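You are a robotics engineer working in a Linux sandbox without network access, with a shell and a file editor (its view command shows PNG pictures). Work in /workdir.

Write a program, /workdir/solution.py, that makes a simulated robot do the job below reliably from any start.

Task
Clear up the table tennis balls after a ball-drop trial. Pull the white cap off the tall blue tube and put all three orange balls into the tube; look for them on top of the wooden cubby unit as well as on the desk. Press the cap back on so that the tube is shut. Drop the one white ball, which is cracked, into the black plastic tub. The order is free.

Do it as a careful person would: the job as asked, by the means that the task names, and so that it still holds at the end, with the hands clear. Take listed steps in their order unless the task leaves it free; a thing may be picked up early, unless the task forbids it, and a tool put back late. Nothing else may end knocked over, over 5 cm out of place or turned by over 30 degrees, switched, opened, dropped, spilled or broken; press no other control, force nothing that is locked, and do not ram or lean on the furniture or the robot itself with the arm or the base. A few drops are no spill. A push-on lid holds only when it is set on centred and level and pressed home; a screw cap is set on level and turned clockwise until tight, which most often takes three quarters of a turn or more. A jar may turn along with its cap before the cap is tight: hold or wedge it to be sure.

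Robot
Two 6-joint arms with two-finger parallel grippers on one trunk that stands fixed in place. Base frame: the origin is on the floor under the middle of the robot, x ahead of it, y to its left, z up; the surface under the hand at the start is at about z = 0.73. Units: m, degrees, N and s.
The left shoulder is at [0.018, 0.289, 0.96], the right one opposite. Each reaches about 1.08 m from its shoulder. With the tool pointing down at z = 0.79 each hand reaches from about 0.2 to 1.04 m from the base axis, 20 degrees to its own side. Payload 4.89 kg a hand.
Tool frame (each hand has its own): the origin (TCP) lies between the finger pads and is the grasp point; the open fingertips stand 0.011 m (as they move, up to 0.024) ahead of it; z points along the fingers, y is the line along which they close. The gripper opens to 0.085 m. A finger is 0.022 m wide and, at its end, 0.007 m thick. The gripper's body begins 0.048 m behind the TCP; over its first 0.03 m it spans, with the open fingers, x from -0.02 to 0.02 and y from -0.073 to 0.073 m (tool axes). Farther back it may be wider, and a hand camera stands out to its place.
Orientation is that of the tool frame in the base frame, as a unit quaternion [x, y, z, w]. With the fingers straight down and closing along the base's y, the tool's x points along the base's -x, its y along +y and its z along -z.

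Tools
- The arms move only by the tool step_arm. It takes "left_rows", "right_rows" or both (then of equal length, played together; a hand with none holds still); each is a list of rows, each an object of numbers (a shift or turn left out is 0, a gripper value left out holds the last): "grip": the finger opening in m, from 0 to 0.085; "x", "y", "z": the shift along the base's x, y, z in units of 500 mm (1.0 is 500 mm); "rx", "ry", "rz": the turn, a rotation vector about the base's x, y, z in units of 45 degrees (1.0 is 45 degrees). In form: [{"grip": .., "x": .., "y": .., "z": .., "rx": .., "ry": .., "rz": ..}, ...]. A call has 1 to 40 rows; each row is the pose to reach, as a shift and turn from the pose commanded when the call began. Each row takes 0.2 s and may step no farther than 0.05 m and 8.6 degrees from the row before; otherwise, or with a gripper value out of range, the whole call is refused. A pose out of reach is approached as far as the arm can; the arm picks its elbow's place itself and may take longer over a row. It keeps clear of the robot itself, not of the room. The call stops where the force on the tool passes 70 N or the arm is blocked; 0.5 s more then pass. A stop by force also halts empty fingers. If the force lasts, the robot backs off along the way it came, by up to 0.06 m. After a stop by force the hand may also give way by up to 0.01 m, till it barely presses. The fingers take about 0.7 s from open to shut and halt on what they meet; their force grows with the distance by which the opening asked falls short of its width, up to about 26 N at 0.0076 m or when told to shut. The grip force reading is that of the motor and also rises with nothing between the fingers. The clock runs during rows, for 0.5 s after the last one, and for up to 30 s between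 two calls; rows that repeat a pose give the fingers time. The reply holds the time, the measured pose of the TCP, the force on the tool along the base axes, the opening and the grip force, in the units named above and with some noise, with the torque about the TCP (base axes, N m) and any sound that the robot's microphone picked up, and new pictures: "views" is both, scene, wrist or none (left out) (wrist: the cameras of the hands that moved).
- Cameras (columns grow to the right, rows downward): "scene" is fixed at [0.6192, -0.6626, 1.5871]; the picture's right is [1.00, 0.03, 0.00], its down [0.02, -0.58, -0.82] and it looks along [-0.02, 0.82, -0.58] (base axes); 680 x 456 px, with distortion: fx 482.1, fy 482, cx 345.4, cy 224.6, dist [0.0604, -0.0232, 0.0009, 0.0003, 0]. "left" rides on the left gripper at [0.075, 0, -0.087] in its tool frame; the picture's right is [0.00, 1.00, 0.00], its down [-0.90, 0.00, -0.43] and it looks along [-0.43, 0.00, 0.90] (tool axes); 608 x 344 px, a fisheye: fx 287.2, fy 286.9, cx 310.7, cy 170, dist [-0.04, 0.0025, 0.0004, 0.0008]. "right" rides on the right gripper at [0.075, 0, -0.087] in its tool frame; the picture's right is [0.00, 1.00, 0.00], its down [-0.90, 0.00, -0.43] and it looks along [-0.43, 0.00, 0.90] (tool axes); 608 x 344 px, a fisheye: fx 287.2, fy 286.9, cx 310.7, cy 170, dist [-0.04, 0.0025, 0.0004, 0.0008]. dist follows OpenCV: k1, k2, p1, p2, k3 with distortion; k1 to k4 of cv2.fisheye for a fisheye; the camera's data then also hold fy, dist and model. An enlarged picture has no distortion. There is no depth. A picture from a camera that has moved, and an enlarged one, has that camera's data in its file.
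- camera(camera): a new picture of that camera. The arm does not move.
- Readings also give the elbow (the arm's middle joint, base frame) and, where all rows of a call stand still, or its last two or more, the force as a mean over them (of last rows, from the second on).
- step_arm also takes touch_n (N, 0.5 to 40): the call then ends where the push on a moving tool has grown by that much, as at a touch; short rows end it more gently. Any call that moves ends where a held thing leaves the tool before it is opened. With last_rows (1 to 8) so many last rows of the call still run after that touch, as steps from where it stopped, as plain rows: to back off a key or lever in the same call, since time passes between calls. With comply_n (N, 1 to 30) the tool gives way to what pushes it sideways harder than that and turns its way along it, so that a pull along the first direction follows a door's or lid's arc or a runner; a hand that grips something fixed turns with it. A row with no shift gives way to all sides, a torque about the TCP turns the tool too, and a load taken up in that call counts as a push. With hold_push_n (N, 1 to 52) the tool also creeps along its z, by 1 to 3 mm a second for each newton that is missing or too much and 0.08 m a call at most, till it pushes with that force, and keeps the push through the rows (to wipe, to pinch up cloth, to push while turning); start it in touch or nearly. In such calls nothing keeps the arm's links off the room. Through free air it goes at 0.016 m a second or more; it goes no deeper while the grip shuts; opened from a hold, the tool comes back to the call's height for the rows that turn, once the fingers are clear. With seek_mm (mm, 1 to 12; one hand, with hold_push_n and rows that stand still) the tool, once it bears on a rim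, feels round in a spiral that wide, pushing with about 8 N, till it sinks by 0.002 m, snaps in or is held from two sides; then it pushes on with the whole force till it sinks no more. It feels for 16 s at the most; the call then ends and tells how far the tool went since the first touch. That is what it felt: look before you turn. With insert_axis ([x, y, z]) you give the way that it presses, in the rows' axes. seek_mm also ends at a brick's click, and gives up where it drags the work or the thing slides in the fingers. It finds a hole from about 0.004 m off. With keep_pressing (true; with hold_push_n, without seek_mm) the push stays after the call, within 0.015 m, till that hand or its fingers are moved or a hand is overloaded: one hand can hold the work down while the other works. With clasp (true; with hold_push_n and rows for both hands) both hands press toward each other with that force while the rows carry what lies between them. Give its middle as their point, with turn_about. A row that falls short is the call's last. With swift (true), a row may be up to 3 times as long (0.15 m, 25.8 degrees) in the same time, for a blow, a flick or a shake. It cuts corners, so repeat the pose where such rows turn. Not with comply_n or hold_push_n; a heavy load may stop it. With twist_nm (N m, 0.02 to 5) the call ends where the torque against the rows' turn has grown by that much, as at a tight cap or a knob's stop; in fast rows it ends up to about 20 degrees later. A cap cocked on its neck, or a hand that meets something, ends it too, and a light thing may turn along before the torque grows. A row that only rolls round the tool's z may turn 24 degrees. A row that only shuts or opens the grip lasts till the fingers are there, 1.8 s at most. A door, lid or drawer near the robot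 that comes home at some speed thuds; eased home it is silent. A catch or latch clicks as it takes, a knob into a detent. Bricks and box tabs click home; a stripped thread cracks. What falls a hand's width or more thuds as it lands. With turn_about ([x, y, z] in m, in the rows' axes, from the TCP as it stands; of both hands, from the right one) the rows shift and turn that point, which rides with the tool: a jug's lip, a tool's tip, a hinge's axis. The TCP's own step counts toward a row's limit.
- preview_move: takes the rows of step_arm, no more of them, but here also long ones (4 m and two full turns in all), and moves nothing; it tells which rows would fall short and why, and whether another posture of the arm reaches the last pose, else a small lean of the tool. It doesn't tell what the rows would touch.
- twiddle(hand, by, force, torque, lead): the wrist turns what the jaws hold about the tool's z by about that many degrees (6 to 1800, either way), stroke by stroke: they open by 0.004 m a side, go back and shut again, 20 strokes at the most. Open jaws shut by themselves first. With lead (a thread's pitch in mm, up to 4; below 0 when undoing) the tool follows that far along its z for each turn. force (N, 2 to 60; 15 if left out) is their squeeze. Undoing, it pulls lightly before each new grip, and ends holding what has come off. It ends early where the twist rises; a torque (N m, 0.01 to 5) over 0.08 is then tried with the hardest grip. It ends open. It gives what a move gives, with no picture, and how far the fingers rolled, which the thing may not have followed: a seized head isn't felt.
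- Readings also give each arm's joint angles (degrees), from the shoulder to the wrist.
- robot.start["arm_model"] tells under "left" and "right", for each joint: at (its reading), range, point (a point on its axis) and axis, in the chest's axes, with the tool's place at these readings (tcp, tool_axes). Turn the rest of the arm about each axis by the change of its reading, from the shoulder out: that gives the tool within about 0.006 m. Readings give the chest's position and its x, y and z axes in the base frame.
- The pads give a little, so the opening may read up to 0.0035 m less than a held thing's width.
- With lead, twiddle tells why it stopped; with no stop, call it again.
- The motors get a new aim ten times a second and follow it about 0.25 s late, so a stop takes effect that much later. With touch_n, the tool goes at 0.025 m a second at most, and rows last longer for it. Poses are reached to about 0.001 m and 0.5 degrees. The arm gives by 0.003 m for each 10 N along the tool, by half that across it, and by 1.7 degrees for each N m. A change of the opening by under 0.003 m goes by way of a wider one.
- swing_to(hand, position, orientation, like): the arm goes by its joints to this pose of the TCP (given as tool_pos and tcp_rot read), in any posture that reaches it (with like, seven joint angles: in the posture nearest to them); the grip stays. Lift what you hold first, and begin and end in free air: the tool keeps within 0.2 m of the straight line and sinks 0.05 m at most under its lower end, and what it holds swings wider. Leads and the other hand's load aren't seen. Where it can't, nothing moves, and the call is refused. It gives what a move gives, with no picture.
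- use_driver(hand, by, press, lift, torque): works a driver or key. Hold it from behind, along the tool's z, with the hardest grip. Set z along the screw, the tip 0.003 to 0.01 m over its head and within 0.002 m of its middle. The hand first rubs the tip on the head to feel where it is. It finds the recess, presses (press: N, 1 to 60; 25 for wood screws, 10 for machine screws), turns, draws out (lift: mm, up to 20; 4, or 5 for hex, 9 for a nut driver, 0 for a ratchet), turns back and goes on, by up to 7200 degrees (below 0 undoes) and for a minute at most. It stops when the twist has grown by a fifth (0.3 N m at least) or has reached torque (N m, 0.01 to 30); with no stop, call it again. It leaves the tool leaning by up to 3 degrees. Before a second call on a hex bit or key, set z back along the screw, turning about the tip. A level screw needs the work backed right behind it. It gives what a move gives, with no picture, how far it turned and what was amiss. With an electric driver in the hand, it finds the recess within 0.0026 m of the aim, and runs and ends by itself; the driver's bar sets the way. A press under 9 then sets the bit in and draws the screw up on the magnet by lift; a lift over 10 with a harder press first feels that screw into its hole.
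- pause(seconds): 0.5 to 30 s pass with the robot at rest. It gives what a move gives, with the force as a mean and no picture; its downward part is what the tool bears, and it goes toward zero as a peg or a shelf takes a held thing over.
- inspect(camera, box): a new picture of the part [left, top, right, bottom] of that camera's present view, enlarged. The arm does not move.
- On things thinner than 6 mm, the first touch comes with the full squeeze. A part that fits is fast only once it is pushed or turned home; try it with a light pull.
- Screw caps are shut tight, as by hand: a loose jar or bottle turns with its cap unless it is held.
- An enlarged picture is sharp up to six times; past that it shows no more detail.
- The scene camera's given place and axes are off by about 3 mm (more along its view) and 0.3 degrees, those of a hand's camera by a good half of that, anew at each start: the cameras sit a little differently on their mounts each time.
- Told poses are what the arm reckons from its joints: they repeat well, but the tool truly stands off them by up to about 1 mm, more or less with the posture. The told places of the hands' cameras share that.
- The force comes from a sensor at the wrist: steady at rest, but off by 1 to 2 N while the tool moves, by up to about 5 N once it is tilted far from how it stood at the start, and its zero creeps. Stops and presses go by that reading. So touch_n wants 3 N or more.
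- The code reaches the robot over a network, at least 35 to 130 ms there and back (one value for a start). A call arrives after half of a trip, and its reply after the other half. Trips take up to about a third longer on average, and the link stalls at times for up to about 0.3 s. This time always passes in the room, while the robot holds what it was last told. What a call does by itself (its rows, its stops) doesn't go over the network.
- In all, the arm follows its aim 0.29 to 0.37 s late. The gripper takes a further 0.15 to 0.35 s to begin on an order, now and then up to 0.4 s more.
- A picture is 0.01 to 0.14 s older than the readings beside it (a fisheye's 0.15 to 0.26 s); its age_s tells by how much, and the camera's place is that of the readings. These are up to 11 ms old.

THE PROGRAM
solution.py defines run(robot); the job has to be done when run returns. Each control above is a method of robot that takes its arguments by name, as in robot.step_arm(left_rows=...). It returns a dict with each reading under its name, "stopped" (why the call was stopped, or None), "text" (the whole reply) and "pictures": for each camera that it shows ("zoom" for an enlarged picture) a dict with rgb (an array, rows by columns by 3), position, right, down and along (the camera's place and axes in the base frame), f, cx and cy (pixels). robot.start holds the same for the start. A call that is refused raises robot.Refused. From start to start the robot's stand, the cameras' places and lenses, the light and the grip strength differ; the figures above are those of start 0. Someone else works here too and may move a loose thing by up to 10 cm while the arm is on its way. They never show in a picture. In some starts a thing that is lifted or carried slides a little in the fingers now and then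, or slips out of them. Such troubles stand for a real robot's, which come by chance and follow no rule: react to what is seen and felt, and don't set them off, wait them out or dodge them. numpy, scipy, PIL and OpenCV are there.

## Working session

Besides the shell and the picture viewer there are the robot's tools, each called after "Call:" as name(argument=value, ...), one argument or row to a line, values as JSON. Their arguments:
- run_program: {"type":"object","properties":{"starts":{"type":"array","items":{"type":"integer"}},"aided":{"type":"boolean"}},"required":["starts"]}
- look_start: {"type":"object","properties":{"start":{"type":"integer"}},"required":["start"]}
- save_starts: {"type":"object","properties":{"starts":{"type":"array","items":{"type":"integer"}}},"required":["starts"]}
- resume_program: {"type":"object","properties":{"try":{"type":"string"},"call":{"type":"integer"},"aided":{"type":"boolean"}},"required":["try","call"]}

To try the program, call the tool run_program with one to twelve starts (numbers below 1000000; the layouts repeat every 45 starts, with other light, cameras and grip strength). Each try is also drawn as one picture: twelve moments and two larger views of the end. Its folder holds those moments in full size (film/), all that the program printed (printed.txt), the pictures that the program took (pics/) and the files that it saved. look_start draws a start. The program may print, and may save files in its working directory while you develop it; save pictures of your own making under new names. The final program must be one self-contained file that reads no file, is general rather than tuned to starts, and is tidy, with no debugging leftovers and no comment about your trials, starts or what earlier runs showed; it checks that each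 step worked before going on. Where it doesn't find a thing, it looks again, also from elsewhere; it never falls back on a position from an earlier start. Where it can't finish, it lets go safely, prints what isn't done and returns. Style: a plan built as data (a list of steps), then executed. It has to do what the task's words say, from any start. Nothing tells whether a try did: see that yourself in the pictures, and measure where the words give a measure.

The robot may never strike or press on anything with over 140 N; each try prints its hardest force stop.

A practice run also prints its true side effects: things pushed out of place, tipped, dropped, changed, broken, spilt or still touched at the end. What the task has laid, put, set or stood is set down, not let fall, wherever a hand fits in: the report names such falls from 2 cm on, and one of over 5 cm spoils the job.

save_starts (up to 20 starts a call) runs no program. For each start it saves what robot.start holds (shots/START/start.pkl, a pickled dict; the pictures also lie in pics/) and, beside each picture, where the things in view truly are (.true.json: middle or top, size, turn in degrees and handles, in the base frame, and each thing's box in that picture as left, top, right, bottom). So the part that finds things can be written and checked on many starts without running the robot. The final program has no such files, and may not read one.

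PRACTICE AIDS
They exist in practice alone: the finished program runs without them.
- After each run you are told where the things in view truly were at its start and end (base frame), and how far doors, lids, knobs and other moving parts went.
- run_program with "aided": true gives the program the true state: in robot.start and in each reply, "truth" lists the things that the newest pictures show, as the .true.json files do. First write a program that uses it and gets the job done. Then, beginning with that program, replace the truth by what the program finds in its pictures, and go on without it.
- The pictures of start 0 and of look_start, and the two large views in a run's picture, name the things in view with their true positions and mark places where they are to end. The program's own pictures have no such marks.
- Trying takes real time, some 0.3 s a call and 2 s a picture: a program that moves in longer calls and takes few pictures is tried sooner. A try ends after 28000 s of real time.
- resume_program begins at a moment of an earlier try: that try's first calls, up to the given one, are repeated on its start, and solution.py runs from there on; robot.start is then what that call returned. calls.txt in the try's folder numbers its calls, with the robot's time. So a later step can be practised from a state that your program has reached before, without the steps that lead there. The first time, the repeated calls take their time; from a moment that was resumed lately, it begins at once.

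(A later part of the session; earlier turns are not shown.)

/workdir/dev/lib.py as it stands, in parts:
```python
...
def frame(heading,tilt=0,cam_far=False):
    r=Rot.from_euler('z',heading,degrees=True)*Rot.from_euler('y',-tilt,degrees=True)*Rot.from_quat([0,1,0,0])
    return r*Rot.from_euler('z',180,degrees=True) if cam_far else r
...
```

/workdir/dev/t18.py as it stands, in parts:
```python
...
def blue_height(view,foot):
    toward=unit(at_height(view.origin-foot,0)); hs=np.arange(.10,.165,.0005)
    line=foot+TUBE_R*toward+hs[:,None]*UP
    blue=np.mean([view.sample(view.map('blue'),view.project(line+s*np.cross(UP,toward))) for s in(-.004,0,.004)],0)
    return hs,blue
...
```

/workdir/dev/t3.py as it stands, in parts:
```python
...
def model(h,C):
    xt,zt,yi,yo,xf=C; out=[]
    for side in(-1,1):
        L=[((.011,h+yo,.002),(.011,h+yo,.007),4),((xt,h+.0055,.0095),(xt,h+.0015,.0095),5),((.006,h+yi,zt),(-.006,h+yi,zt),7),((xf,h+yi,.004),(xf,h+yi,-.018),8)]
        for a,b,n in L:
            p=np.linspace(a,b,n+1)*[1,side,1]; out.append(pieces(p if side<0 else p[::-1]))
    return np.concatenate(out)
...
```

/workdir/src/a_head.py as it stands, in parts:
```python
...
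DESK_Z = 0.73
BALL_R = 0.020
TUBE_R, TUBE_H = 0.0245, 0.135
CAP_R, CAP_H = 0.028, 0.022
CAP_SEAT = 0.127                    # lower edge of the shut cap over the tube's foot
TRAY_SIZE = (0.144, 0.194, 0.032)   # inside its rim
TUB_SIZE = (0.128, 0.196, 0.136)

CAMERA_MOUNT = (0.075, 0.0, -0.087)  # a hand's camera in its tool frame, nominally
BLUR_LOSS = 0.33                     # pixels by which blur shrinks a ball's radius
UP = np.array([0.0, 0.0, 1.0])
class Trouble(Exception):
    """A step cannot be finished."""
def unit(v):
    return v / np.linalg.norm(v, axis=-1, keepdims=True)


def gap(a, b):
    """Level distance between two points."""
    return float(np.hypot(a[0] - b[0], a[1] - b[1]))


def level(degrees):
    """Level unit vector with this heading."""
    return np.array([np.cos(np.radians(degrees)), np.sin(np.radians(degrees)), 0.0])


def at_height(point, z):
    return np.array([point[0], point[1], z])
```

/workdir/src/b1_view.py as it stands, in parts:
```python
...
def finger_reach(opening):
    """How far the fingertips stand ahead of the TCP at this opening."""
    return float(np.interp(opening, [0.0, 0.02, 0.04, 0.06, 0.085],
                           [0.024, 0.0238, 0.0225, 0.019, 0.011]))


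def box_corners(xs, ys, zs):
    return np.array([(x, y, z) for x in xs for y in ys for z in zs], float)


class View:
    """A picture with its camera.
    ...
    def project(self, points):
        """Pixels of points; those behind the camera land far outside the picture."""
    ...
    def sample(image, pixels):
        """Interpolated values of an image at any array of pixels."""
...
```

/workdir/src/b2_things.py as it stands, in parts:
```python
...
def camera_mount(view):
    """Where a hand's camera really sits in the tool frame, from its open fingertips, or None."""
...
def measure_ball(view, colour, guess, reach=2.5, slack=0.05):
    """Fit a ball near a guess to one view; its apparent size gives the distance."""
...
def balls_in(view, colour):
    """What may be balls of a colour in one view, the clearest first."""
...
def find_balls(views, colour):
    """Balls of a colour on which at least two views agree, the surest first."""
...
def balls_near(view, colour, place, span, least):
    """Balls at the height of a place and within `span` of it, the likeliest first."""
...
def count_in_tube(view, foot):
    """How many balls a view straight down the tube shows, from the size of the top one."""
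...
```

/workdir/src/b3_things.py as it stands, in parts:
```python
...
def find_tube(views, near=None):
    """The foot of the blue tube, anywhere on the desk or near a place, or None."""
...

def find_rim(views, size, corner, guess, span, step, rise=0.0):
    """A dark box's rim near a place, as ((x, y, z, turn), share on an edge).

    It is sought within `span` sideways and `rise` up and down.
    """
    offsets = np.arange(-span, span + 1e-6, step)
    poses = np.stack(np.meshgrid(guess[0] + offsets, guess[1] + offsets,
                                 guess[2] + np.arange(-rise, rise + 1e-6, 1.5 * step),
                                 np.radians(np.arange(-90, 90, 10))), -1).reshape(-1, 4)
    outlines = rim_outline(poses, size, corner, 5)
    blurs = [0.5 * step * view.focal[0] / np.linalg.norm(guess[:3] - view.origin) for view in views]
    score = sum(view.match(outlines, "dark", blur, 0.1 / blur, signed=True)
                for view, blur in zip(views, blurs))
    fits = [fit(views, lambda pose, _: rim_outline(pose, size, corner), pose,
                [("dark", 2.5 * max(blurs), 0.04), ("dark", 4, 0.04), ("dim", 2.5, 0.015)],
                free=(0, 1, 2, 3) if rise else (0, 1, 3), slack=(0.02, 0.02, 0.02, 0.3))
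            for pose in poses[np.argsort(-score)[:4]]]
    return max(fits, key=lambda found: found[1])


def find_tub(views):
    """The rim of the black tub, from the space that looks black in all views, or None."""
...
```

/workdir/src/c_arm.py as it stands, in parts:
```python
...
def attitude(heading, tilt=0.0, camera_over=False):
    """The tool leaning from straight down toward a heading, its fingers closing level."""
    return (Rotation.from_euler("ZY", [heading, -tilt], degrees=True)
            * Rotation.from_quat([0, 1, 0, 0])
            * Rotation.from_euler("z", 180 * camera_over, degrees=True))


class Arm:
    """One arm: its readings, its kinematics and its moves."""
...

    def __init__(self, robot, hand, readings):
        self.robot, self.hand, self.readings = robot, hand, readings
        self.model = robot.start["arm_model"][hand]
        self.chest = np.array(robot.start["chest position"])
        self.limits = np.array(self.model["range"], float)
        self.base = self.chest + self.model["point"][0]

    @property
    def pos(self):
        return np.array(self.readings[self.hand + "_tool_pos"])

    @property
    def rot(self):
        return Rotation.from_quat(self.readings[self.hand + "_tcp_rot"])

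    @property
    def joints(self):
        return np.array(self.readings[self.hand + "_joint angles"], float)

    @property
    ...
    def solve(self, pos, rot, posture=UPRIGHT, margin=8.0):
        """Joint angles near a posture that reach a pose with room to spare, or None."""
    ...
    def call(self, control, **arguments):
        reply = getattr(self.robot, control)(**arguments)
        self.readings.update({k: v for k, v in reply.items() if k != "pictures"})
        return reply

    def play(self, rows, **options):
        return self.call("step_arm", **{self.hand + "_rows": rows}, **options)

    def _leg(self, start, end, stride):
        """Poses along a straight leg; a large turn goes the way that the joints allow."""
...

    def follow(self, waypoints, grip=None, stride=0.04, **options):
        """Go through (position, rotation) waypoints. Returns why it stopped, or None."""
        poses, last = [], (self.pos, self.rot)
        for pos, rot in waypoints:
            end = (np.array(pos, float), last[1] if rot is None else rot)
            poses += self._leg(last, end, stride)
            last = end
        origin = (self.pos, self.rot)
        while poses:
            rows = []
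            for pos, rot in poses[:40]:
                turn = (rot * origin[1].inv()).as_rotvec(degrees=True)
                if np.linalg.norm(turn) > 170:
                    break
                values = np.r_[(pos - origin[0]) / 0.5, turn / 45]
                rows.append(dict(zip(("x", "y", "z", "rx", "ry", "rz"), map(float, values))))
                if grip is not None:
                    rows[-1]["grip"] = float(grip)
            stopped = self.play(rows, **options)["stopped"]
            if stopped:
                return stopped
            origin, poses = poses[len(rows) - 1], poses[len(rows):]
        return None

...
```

```bash
cd /workdir && python3 - <<'E'
import re
s=open('src/c_arm.py').read()
s=s.replace('''        self.base = self.chest + self.model["point"][0]
''','''        self.base = self.chest + self.model["point"][0]
        self.mounts = []        # estimates of the camera's place in the tool frame
        self.asked = OPEN       # the opening last asked for
        self.heard = ""
''')
s=s.replace('''    @property
    def force(self):
        return np.array(self.readings[self.hand + "_contact_force"])
''','''    @property
    def gripping(self):
        """Whether something keeps the fingers from closing as far as they were asked to."""
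        return self.opening > self.asked + 0.004
''')
s=s.replace('''        self.readings.update({k: v for k, v in reply.items() if k != "pictures"})
        return reply
''','''        self.readings.update(reply)
        self.heard += " ".join(line for line in reply["text"].splitlines() if "heard" in line)
        return reply

    def view(self, picture):
        """A picture of this hand's camera as a view, refining the camera's place if it can."""
        hand = (self.pos, self.rot, self.opening)
        if self.opening > OPEN - 0.002 and len(self.mounts) < 7:
            mount = camera_mount(View(picture, hand))
            self.mounts += [] if mount is None else [mount]
        return View(picture, hand, np.median(self.mounts or [CAMERA_MOUNT], axis=0))

    def look(self):
        self.call("pause", seconds=0.5)
        return self.view(self.call("camera", camera=self.hand)["pictures"][self.hand])
''')
a=s.index('    def follow(self')
s=s[:a]+'''    def follow(self, waypoints, stride=0.04, **options):
        """Go through (position, rotation) waypoints. Returns why it stopped, or None."""
        poses, last = [], (self.pos, self.rot)
        for pos, rot in waypoints:
            end = (np.array(pos, float), last[1] if rot is None else rot)
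            poses += self._leg(last, end, stride)
            last = end
        origin = (self.pos, self.rot)
        while poses:
            rows = []
            for pos, rot in poses[:40]:
                turn = (rot * origin[1].inv()).as_rotvec(degrees=True)
                if np.linalg.norm(turn) > 170:
                    break
                values = np.r_[(pos - origin[0]) / 0.5, turn / 45]
                rows.append(dict(zip(("x", "y", "z", "rx", "ry", "rz"), map(float, values))))
            stopped = self.play(rows, **options)["stopped"]
            if stopped:
                return stopped
            origin, poses = poses[len(rows) - 1], poses[len(rows):]
        return None

    def go(self, pos, rot=None, via=(), stride=0.04):
        """Go through free air, and make sure of having arrived."""
        for waypoints in ([*via, (pos, rot)], [(pos, rot)]):
            stopped = self.follow(waypoints, stride)
            if stopped:
                raise Trouble(f"the {self.hand} hand {stopped}")
            if np.linalg.norm(self.pos - pos) < 0.003:
                return
        raise Trouble(f"the {self.hand} hand cannot reach its place")

    def feel(self, pos, stride=0.005):
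        """Creep toward a place till something is touched. Returns the distance left."""
        self.follow([(pos, None)], stride, touch_n=4)
        return float(np.linalg.norm(self.pos - pos))

    def grip(self, opening):
        if opening != self.asked:
            self.asked = opening
            self.play([{"grip": opening}])

    def swing(self, pos, rot, posture):
        """Go to a pose by the joints, changing to another posture."""
        joints = self.solve(pos, rot, posture, margin=2)
        self.call("swing_to", hand=self.hand, position=pos.tolist(), orientation=rot.as_quat().tolist(),
                  like=list(map(float, posture if joints is None else joints)))
        if np.linalg.norm(self.pos - pos) > 0.01:
            raise Trouble(f"the {self.hand} hand did not swing into place")


def hand_points(opening):
    """Points on the outside of a hand, in its tool frame."""
    half, tip, sides = opening / 2, finger_reach(opening), np.array([-1, 1])
    return np.vstack([
        box_corners((-0.011, 0, 0.011), sides * (half + 0.007), (tip,)),
        box_corners((-0.007, 0.007), sides * (half + 0.014), (tip - 0.005,)),
        box_corners((-0.015, 0.015), sides * (half + 0.031), (tip - 0.036,)),
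        box_corners((-0.02, 0.02), (-0.073, 0, 0.073), (-0.048,)),
        box_corners((-0.04, 0, 0.04), (-0.04, 0, 0.04), (-0.08,)),
        box_corners((0.06, 0.1), (-0.025, 0.025), (-0.065,))])


def room_for(points, posts, tray=None):
    """The least gap from points round a grasp to upright posts (top, radius) and a tray's wall."""
    gaps = [[1.0]] + [np.hypot(*(points[points[:, 2] < top[2]] - top)[:, :2].T) - radius
                      for top, radius in posts]
    if tray is not None:
        low = Rotation.from_euler("z", -tray[3]).apply(points - tray[:3])[points[:, 2] < tray[2]]
        inset = (np.array(TRAY_SIZE[:2]) / 2 - np.abs(low[:, :2])).min(1)
        gaps.append(inset if inset.sum() > 0 else -inset - 0.005)
    return float(np.concatenate(gaps).min())
'''
open('src/c_arm.py','w').write(s)

s=open('src/a_head.py').read()
s=s.replace('''CAMERA_MOUNT = (0.075''','''# Finger openings: to go round a thing, and to squeeze it.
OPEN = 0.085
BALL_OPENING, BALL_SQUEEZE = 0.048, 0.025
CAP_SQUEEZE, TUBE_SQUEEZE = 0.047, 0.040

# Where the TCP sits in each grasp.
BALL_GRASP = 0.012      # short of a ball's middle
CAP_GRASP = 0.004       # over the cap's face
TUBE_GRASP = 0.085      # over the tube's foot

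# Heights at which the left hand passes over the tube, and over the tub and the cubby unit.
LOW, HIGH = DESK_Z + 0.20, DESK_Z + 0.40

# Poses (position, heading, tilt) from which the left hand looks for things.
VIEWPOINTS = [((0.55, 0.10, 1.15), 0, 5), ((0.68, 0.12, 1.30), 0, 25), ((0.50, 0.35, 1.20), -25, 15),
              ((0.42, 0.12, 1.15), 0, 0), ((0.62, -0.10, 1.20), -10, 10)]

CAMERA_MOUNT = (0.075''')
open('src/a_head.py','w').write(s)

s=open('src/b3_things.py').read()
s=s.replace('''def find_rim(''','''def blue_height(view, foot):
    """How far over its foot the tube shows blue in a close view from the side."""
    toward, heights = unit(at_height(view.origin - foot, 0)), np.arange(0.105, 0.165, 0.0005)
    lines = (foot + TUBE_R * toward + heights[:, None, None] * UP
             + np.outer((-0.004, 0, 0.004), np.cross(UP, toward)))
    blue = view.sample(view.map("blue"), view.project(lines)).mean(1)
    return heights[np.argmax(np.r_[blue[:-1] < np.median(blue[:30]) - 0.1, True])]


def find_rim(''',1)
open('src/b3_things.py','w').write(s)
E
cat > src/d_job.py <<'E'
# ---------------------------------------------------------------------------
# The job
# ---------------------------------------------------------------------------

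class Job:
    """What is known of the things, and the actions on them.

    Every action starts from whatever state it finds, so that it can be tried again.
    """

    def __init__(self, robot):
        readings = dict(robot.start)
        self.left, self.right = Arm(robot, "left", readings), Arm(robot, "right", readings)
        pictures = robot.start["pictures"]
        self.first_views = [View(pictures["scene"]), self.left.view(pictures["left"]),
                            self.right.view(pictures["right"])]
        self.leads = {name: [] for name in ("tube", "tub", "orange", "white", "cap")}
        self.tube = None        # its foot
        self.heading = None     # from which the right hand holds it
        self.tub = None         # its rim: x, y, z and turn
        self.cap = None         # its face, while it stands on the desk
        self.parking = None     # a bare place on the desk
        self.seat = None        # the left TCP, and the cap's lower edge as seen, with the cap on
        self.held = None        # what the left hand holds
        self.slipped = False
        self.in_tube = 0

    # Looking for things

    def sightings(self, name, views):
        """The places where some views show a thing, the likeliest first."""
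        if name in ("tube", "tub"):
            place = find_tube(views) if name == "tube" else find_tub(views)
            return [] if place is None else [place]
        if name == "cap":
            return caps_in(views)
        places = [ball.centre for ball in find_balls(views, name) if self.loose(ball.centre)]
        if name == "white":
            return [place for place in places if place[2] < DESK_Z + 0.05][:3]
        return sorted(places, key=lambda place: (place[2] > DESK_Z + 0.1, place[0]))

    def loose(self, centre):
        """Whether a ball lies outside the tube and the tub."""
        return ((self.tube is None or gap(centre, self.tube) > 0.03)
                and (self.tub is None or inset(centre, self.tub, TUB_SIZE) < 0))

    def view_from(self, pos, heading, tilt):
        self.travel(np.array(pos), attitude(heading, tilt), None if self.held else OPEN)
        return self.left.look()

    def survey(self):
        views = self.first_views + [self.view_from(*viewpoint) for viewpoint in VIEWPOINTS[:3]]
        for name in ("tube", "tub", "orange", "white"):
            self.leads[name] = self.sightings(name, views)
            self.tube = next(iter(self.leads["tube"]), None)
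            self.tub = next(iter(self.leads["tub"]), None)

    def search(self, name):
        """The next likely place of a thing; where none is left, look round for it afresh."""
        views = []
        for viewpoint in VIEWPOINTS:
            if not self.leads[name]:
                views.append(self.view_from(*viewpoint))
                if len(views) >= 3:
                    scene = View(self.left.call("camera", camera="scene")["pictures"]["scene"])
                    self.leads[name] = self.sightings(name, views + [scene])
        if not self.leads[name]:
            raise Trouble(f"no {name} is to be seen")
        return self.leads[name].pop(0)

    # Moving about

    def travel(self, pos, rot, opening=None):
        """Take the left hand to a pose, over the top of whatever stands between."""
        left = self.left
        z = max(left.pos[2], pos[2], LOW)
        z = max(z, HIGH) if z > LOW + 0.07 else z
        via = [(at_height(left.pos, z), None)]
        if opening is not None and opening != left.asked:
            left.go(*via.pop())
            left.grip(opening)
        left.go(pos, rot, via + [(at_height(pos, z), rot)])
        self.check_grip()

    def check_grip(self):
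        if self.held and not self.left.gripping:
            raise Trouble(f"the {self.held} slipped out of the fingers")

    def take_stock(self):
        """After trouble: note where the left hand lost what it held, if it has."""
        self.left.call("pause", seconds=2.0)
        if self.held and not self.left.gripping:
            height = CAP_H if self.held == "cap" else BALL_R
            self.leads[self.held].insert(0, at_height(self.left.pos, DESK_Z + height))
            self.held, self.slipped = None, True

    def posts(self):
        """The tall things that the left hand keeps clear of, as (top, radius)."""
        posts = []
        if self.tube is not None:
            posts.append((self.tube + (CAP_SEAT + CAP_H) * UP, CAP_R))
        if self.right.gripping:
            posts += [(self.right.pos - back * level(self.heading) + rise * UP, radius)
                      for back, rise, radius in ((0.01, 0.02, 0.05), (0.08, 0.1, 0.07), (0.2, 0.1, 0.08))]
        if self.tub is not None:
            posts += [(self.tub[:3] + side * level(np.degrees(self.tub[3]) + 90), 0.08)
                      for side in (-0.045, 0.045)]
        return posts

    def stance(self, place, short, opening, posts=(), tray=None):
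        """The attitude with most room for the left hand, `short` of a thing at a place."""
        bearing = self.left.bearing(place)
        if place[2] > DESK_Z + 0.1:
            options = [attitude(bearing + turn, tilt, camera_over=True)
                       for tilt in (35, 45, 55, 65) for turn in (25, 35, 15, 45)]
        else:
            options = [attitude(bearing + turn) for turn in sorted(range(-90, 91, 5), key=abs)]
        points, posts = hand_points(opening) - short * UP, [*self.posts(), *posts]
        rooms = [(min(room_for(place + rot.apply(points), posts, tray), 0.01), rot)
                 for rot in options if self.left.solve(place, rot) is not None]
        room, rot = max(rooms, key=lambda option: option[0], default=(-1, None))
        if room < -0.004:
            raise Trouble("there is no room for the hand")
        return rot

    # Balls

    def pick_ball(self, colour):
        """Find a loose ball of a colour and lift it."""
        left, place = self.left, self.search(colour)
        for _ in range(3):
            rot = self.stance(place, 0.22, BALL_OPENING)
            self.travel(place - rot.apply(0.22 * UP), rot, BALL_OPENING)
            view = left.look()
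            seen = [ball for ball in balls_near(view, colour, place, 0.13, 0.38) if self.loose(ball.centre)]
            if not seen:
                break
            place = seen[0].centre
            rot = self.stance(place, BALL_GRASP, BALL_OPENING, *self.surroundings(view, place))
            ahead = rot.apply(UP)
            left.go(place - 0.06 * ahead, rot, via=[(place - 0.16 * ahead, rot)])
            seen = balls_near(left.look(), colour, place, 0.02, 0.55)
            if not seen:
                continue
            place = seen[0].centre
            left.go(place - 0.04 * ahead, rot)
            if left.feel(place - BALL_GRASP * ahead) < 0.005:
                left.grip(BALL_SQUEEZE)
                if left.gripping and left.opening < 2 * BALL_R + 0.004:
                    self.held = colour
                    left.go(left.pos + 0.05 * UP, stride=0.02)
                    return self.check_grip()
                left.grip(BALL_OPENING)
        raise Trouble(f"no {colour} ball could be taken where one was expected")

    def surroundings(self, view, place):
        """The small things beside a place as posts, and the tray if it is there."""
        posts = [(ball.centre + BALL_R * UP, BALL_R)
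                 for ball in balls_in(view, "orange") + balls_in(view, "white")
                 if ball.quality > 0.65 and abs(ball.centre[2] - place[2]) < 0.02
                 and gap(ball.centre, place) > 0.03]
        if self.cap is not None and gap(self.cap, place) > 0.03:
            posts.append((self.cap, CAP_R))
        if place[2] > DESK_Z + 0.1:
            return posts, None
        tray, on_edge = find_rim([view], TRAY_SIZE, 0.02, at_height(place, DESK_Z + TRAY_SIZE[2]),
                                 0.126, 0.007)
        return posts, tray if on_edge > 0.5 else None

    def look_into_tub(self):
        """Stand over the tub and measure its rim afresh. Returns the view."""
        for _ in range(3):
            self.tub = self.search("tub") if self.tub is None else self.tub
            heading = np.degrees(self.tub[3])
            self.travel(self.tub[:3] + 0.115 * UP, attitude(heading, 15))
            view = self.left.look()
            rim, on_edge = find_rim([view], TUB_SIZE, 0.03, self.tub, 0.12, 0.012)
            moved, self.tub = gap(rim, self.tub), rim if on_edge > 0.45 else None
            if self.tub is not None and moved < 0.03:
                return view
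        raise Trouble("the tub is not where it was seen")

    def tub_holds_ball(self):
        view = self.look_into_tub()
        floor = self.tub[:3] - (TUB_SIZE[2] - BALL_R - 0.004) * UP
        return any(not self.loose(ball.centre) for ball in balls_near(view, "white", floor, 0.09, 0.6))

    def discard_white_ball(self):
        left = self.left
        if not self.held:
            if self.slipped and self.tub_holds_ball():
                return
            self.pick_ball("white")
        self.look_into_tub()
        heading = np.degrees(self.tub[3])
        mouth = self.tub[:3] + 0.01 * level(heading)
        left.go(mouth + 0.04 * UP, attitude(heading))
        rim, on_edge = find_rim([left.look()], TUB_SIZE, 0.03, self.tub, 0.024, 0.012)
        if on_edge < 0.35 or gap(rim, self.tub) > 0.015:
            raise Trouble("the tub is not under the hand")
        if left.feel(mouth - 0.05 * UP, stride=0.01) > 0.03:
            raise Trouble("the hand does not go into the tub")
        left.grip(BALL_OPENING)
        self.held, self.slipped = None, True
        if not self.tub_holds_ball():
            raise Trouble("the white ball is not in the tub")
        self.slipped = False

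    def count_balls(self):
        """Look down the tube and count the balls in it."""
        self.travel(at_height(self.tube, LOW) + CAMERA_MOUNT[0] * level(self.heading - 90), self.over_tube())
        return count_in_tube(self.left.look(), self.tube)

    def put_ball_in_tube(self, count):
        """Fetch orange balls till there are `count` in the tube."""
        left = self.left
        if self.slipped and not self.held:
            self.in_tube, self.slipped = min(self.count_balls(), self.in_tube + 1), False
        while self.in_tube < count:
            if not self.held:
                self.pick_ball("orange")
            self.travel(at_height(self.tube, LOW), self.over_tube())
            ball = measure_ball(left.look(), "orange", left.pos - BALL_GRASP * UP, reach=12)
            offset = ball.centre - left.pos if ball.quality > 0.45 else -BALL_GRASP * UP
            release = self.tube - at_height(offset, 0) + (TUBE_H + finger_reach(2 * BALL_R) + 0.003) * UP
            left.go(release + 0.02 * UP, self.over_tube())
            if left.feel(release) > 0.008:
                raise Trouble("the ball does not go into the tube")
            left.grip(BALL_OPENING)
            self.held = None
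            if self.count_balls() <= self.in_tube:
                self.leads["orange"].append(self.tube + BALL_R * UP)
                raise Trouble("the ball is not in the tube")
            self.in_tube += 1

    # The tube

    def over_tube(self):
        """The left hand's attitude over the tube: its camera stays clear of the right hand."""
        return attitude(self.heading - 90)

    def approach(self, foot):
        """A heading for the right hand, and its poses above, before and round the tube."""
        for turn in (8, 16, 0, 24, -8, 32, -16):
            heading, grasp = self.right.bearing(foot) + turn, foot + TUBE_GRASP * UP
            poses = [(grasp - back * level(heading) + rise * UP, attitude(heading, tilt, camera_over=True))
                     for back, rise, tilt in ((0.10, 0.17, 65), (0.075, 0, 90), (0, 0, 90))]
            if all(self.right.solve(*pose, Arm.SIDEWAYS, margin=4) is not None for pose in poses):
                return heading, poses
        raise Trouble("the right hand cannot reach the tube")

    def hold_tube(self):
        left, right = self.left, self.right
        self.release_tube()
        foot = self.search("tube")
        view = self.view_from(at_height(foot, HIGH) + [0.03, 0.22, 0], -20, 0)
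        foot = self.tube = find_tube([view], foot)
        if foot is None:
            raise Trouble("the tube is not where it was seen")
        self.leads["tube"] = [foot]
        self.heading, (above, before, around) = self.approach(foot)
        right.swing(*above, Arm.SIDEWAYS)
        for pose in (None, before):
            if pose:
                right.go(*pose, via=[(pose[0] - 0.015 * level(self.heading) + 0.08 * UP, pose[1])])
            self.tube = find_tube([right.look()], foot)
            if self.tube is None or gap(self.tube, foot) > 0.012:
                raise Trouble("the tube is not where it was seen")
        grasp = self.tube + TUBE_GRASP * UP
        right.go(grasp, around[1], via=[(grasp - 0.055 * level(self.heading), around[1])], stride=0.012)
        if abs(blue_height(right.look(), self.tube) - CAP_SEAT) > 0.01:
            raise Trouble("the tube is not between the fingers")
        right.grip(TUBE_SQUEEZE)
        if not right.gripping:
            raise Trouble("the fingers missed the tube")
        self.tube = at_height(right.pos, DESK_Z)

    def release_tube(self):
        """Open the right hand and draw it back and up, if it is down at the tube."""
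        right = self.right
        if right.pos[2] < LOW:
            right.grip(OPEN)
            before = at_height(self.approach_foot, DESK_Z + TUBE_GRASP) - 0.075 * level(self.heading)
            right.go(before, stride=0.02)
            right.go(before + 0.17 * UP - 0.025 * level(self.heading), attitude(self.heading, 65, True),
                     via=[(before + 0.08 * UP - 0.015 * level(self.heading), None)])
E
echo
```

```text
(no output)
```

Call:
run_program(
  starts=[19,20,21],
  aided=true,
)

```text
start 19: the program crashed; ended at 0 s after 0 calls; force stops 0; side effects: none; picture: runs/010_start19/film.png
truly, at the start (base frame, m): ball tube middle [0.5, -0.07, 0.797], turned 180.0 degrees; table tennis ball middle [0.942, 0.18, 1.046], turned 44.0 degrees; table tennis ball middle [0.57, 0.135, 0.754], turned -15.0 degrees; table tennis ball middle [0.585, 0.07, 0.754], turned 179.0 degrees; cracked ball middle [0.646, 0.053, 0.751], turned -83.0 degrees; plastic tub middle [0.817, 0.262, 0.956], turned 180.0 degrees; ball tube cap middle [0.5, -0.07, 0.868], turned 180.0 degrees
truly, at the end (base frame, m): ball tube middle [0.5, -0.07, 0.797], turned 180.0 degrees; table tennis ball middle [0.942, 0.18, 1.046], turned 44.0 degrees; table tennis ball middle [0.57, 0.135, 0.754], turned -15.0 degrees; table tennis ball middle [0.585, 0.07, 0.754], turned 179.0 degrees; cracked ball middle [0.646, 0.053, 0.751], turned -83.0 degrees; plastic tub middle [0.817, 0.262, 0.956], turned 180.0 degrees; ball tube cap middle [0.5, -0.07, 0.868], turned 180.0 degrees
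Traceback (most recent call last):
  File "solution.py", line 1385, in run
    _run(robot)
    ~~~~^^^^^^^
  File "solution.py", line 1311, in run
    if step.needs in (None, *done) and carry_out(step, job, robot.Refused):
                                       ~~~~~~~~~^^^^^^^^^^^^^^^^^^^^^^^^^^
  File "solution.py", line 1383, in spy_step
    dev('==',step.name); return co(step,*a)
    ~~~^^^^^^^^^^^^^^^^
  File "solution.py", line 1323, in dev
    print(*a,file=_log,flush=True)
    ~~~~~^^^^^^^^^^^^^^^^^^^^^^^^^
TypeError: run.<locals>.both() got an unexpected keyword argument 'file'

start 20: the program crashed; ended at 0 s after 0 calls; force stops 0; side effects: none; picture: runs/010_start20/film.png
truly, at the start (base frame, m): ball tube middle [0.5, -0.12, 0.797], turned 180.0 degrees; table tennis ball middle [0.942, 0.13, 1.046], turned 44.0 degrees; table tennis ball middle [0.57, 0.085, 0.754], turned -15.0 degrees; table tennis ball middle [0.585, 0.02, 0.754], turned 179.0 degrees; cracked ball middle [0.646, 0.003, 0.751], turned -83.0 degrees; plastic tub middle [0.817, 0.212, 0.956], turned 180.0 degrees; ball tube cap middle [0.5, -0.12, 0.868], turned 180.0 degrees
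truly, at the end (base frame, m): ball tube middle [0.5, -0.12, 0.797], turned 180.0 degrees; table tennis ball middle [0.942, 0.13, 1.046], turned 44.0 degrees; table tennis ball middle [0.57, 0.085, 0.754], turned -15.0 degrees; table tennis ball middle [0.585, 0.02, 0.754], turned 179.0 degrees; cracked ball middle [0.646, 0.003, 0.751], turned -83.0 degrees; plastic tub middle [0.817, 0.212, 0.956], turned 180.0 degrees; ball tube cap middle [0.5, -0.12, 0.868], turned 180.0 degrees
Traceback (most recent call last):
  File "solution.py", line 1385, in run
    _run(robot)
    ~~~~^^^^^^^
  File "solution.py", line 1311, in run
    if step.needs in (None, *done) and carry_out(step, job, robot.Refused):
                                       ~~~~~~~~~^^^^^^^^^^^^^^^^^^^^^^^^^^
  File "solution.py", line 1383, in spy_step
    dev('==',step.name); return co(step,*a)
    ~~~^^^^^^^^^^^^^^^^
  File "solution.py", line 1323, in dev
    print(*a,file=_log,flush=True)
    ~~~~~^^^^^^^^^^^^^^^^^^^^^^^^^
TypeError: run.<locals>.both() got an unexpected keyword argument 'file'

start 21: the program crashed; ended at 0 s after 0 calls; force stops 0; side effects: none; picture: runs/010_start21/film.png
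truly, at the start (base frame, m): ball tube middle [0.55, -0.12, 0.797], turned 180.0 degrees; table tennis ball middle [0.992, 0.13, 1.046], turned 44.0 degrees; table tennis ball middle [0.62, 0.085, 0.754], turned -15.0 degrees; table tennis ball middle [0.635, 0.02, 0.754], turned 179.0 degrees; cracked ball middle [0.696, 0.003, 0.751], turned -83.0 degrees; plastic tub middle [0.867, 0.212, 0.956], turned 180.0 degrees; ball tube cap middle [0.55, -0.12, 0.868], turned 180.0 degrees
truly, at the end (base frame, m): ball tube middle [0.55, -0.12, 0.797], turned 180.0 degrees; table tennis ball middle [0.992, 0.13, 1.046], turned 44.0 degrees; table tennis ball middle [0.62, 0.085, 0.754], turned -15.0 degrees; table tennis ball middle [0.635, 0.02, 0.754], turned 179.0 degrees; cracked ball middle [0.696, 0.003, 0.751], turned -83.0 degrees; plastic tub middle [0.867, 0.212, 0.956], turned 180.0 degrees; ball tube cap middle [0.55, -0.12, 0.868], turned 180.0 degrees
Traceback (most recent call last):
  File "solution.py", line 1385, in run
    _run(robot)
    ~~~~^^^^^^^
  File "solution.py", line 1311, in run
    if step.needs in (None, *done) and carry_out(step, job, robot.Refused):
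                                       ~~~~~~~~~^^^^^^^^^^^^^^^^^^^^^^^^^^
  File "solution.py", line 1383, in spy_step
    dev('==',step.name); return co(step,*a)
    ~~~^^^^^^^^^^^^^^^^
  File "solution.py", line 1323, in dev
    print(*a,file=_log,flush=True)
    ~~~~~^^^^^^^^^^^^^^^^^^^^^^^^^
TypeError: run.<locals>.both() got an unexpected keyword argument 'file'
```

```bash
cd /workdir && sed -i "s/    print(\*a,file=_log,flush=True)/    _log.write(' '.join(map(str,a))+'\\\\n'); _log.flush()/" dev/log.py && grep -n "_log.write" dev/log.py && python3 dev/build.py log.py wrap.py
```

```text
5:    _log.write(' '.join(map(str,a))+'\n'); _log.flush()
1385 lines
```

Call:
run_program(
  starts=[19,20,21],
  aided=true,
)

```text
start 19: the program ran to its end; ended at 240 s after 159 calls; force stops 0; side effects: none; picture: runs/011_start19/film.png
truly, at the start (base frame, m): ball tube middle [0.5, -0.07, 0.797], turned 180.0 degrees; table tennis ball middle [0.942, 0.18, 1.046], turned 44.0 degrees; table tennis ball middle [0.57, 0.135, 0.754], turned -15.0 degrees; table tennis ball middle [0.585, 0.07, 0.754], turned 179.0 degrees; cracked ball middle [0.646, 0.053, 0.751], turned -83.0 degrees; plastic tub middle [0.817, 0.262, 0.956], turned 180.0 degrees; ball tube cap middle [0.5, -0.07, 0.868], turned 180.0 degrees
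truly, at the end (base frame, m): ball tube middle [0.499, -0.069, 0.797], turned -180.0 degrees; cracked ball middle [0.818, 0.264, 0.909], turned -126.0 degrees; plastic tub middle [0.817, 0.262, 0.956], turned 180.0 degrees; ball tube cap middle [0.499, -0.069, 0.868], turned -160.0 degrees; usb stick middle [0.586, -0.075, 0.734], turned -110.0 degrees; gamepad plug middle [0.673, -0.311, 0.742], turned 13.0 degrees; ball tray middle [0.61, 0.12, 0.746], turned 180.0 degrees; wooden riser middle [0.817, 0.262, 0.809], turned 180.0 degrees
truly, parts that move: glue gun trigger slides from 0 (shut) to 7 (open) mm: -0 at the start, -0 to -0 on the way, -0 at the end; space bar slides from 0 (shut) to 1 (open) mm: -0 at the start, -0 to -0 on the way, -0 at the end
Not done: let go of the tube

start 20: the program ran to its end; ended at 136 s after 97 calls; force stops 0; side effects: none; picture: runs/011_start20/film.png
truly, at the start (base frame, m): ball tube middle [0.5, -0.12, 0.797], turned 180.0 degrees; table tennis ball middle [0.942, 0.13, 1.046], turned 44.0 degrees; table tennis ball middle [0.57, 0.085, 0.754], turned -15.0 degrees; table tennis ball middle [0.585, 0.02, 0.754], turned 179.0 degrees; cracked ball middle [0.646, 0.003, 0.751], turned -83.0 degrees; plastic tub middle [0.817, 0.212, 0.956], turned 180.0 degrees; ball tube cap middle [0.5, -0.12, 0.868], turned 180.0 degrees
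truly, at the end (base frame, m): ball tube middle [0.5, -0.12, 0.797], turned 180.0 degrees; table tennis ball middle [0.942, 0.13, 1.046], turned 44.0 degrees; table tennis ball middle [0.57, 0.085, 0.754], turned -15.0 degrees; table tennis ball middle [0.585, 0.02, 0.754], turned 179.0 degrees; plastic tub middle [0.817, 0.212, 0.956], turned 180.0 degrees; ball tube cap middle [0.5, -0.12, 0.868], turned 180.0 degrees; usb stick middle [0.586, -0.125, 0.734], turned -110.0 degrees; gamepad plug middle [0.673, -0.361, 0.742], turned 13.0 degrees; ball tray middle [0.61, 0.07, 0.746], turned 180.0 degrees; wooden riser middle [0.817, 0.212, 0.809], turned 180.0 degrees
truly, parts that move: glue gun power button slides from 0 (shut) to 2 (open) mm: -0 at the start, -0 to -0 on the way, -0 at the end
Trying to hold the tube: the tube is not where it was seen
Trying to hold the tube: the tube is not where it was seen
Trying to hold the tube: the tube is not where it was seen
Trying to hold the tube: the tube is not where it was seen
Not done: hold the tube; pull the cap off; stand the cap on the desk; put the first orange ball into the tube; put the second orange ball into the tube; put the third orange ball into the tube; press

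start 21: the program ran to its end; ended at 130 s after 98 calls; force stops 0; side effects: none; picture: runs/011_start21/film.png
truly, at the start (base frame, m): ball tube middle [0.55, -0.12, 0.797], turned 180.0 degrees; table tennis ball middle [0.992, 0.13, 1.046], turned 44.0 degrees; table tennis ball middle [0.62, 0.085, 0.754], turned -15.0 degrees; table tennis ball middle [0.635, 0.02, 0.754], turned 179.0 degrees; cracked ball middle [0.696, 0.003, 0.751], turned -83.0 degrees; plastic tub middle [0.867, 0.212, 0.956], turned 180.0 degrees; ball tube cap middle [0.55, -0.12, 0.868], turned 180.0 degrees
truly, at the end (base frame, m): ball tube middle [0.55, -0.12, 0.797], turned 180.0 degrees; table tennis ball middle [0.992, 0.13, 1.046], turned 44.0 degrees; table tennis ball middle [0.62, 0.085, 0.754], turned -15.0 degrees; table tennis ball middle [0.635, 0.02, 0.754], turned 179.0 degrees; cracked ball middle [0.876, 0.206, 0.909], turned -21.0 degrees; plastic tub middle [0.867, 0.212, 0.956], turned 180.0 degrees; ball tube cap middle [0.55, -0.12, 0.868], turned 180.0 degrees; usb stick middle [0.636, -0.125, 0.734], turned -110.0 degrees; gamepad plug middle [0.723, -0.361, 0.742], turned 13.0 degrees; ball tray middle [0.66, 0.07, 0.746], turned 180.0 degrees
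Trying to hold the tube: the tube is not where it was seen
Trying to hold the tube: the tube is not where it was seen
Trying to hold the tube: the tube is not where it was seen
Trying to hold the tube: the tube is not where it was seen
Not done: hold the tube; pull the cap off; stand the cap on the desk; put the first orange ball into the tube; put the second orange ball into the tube; put the third orange ball into the tube; press
```

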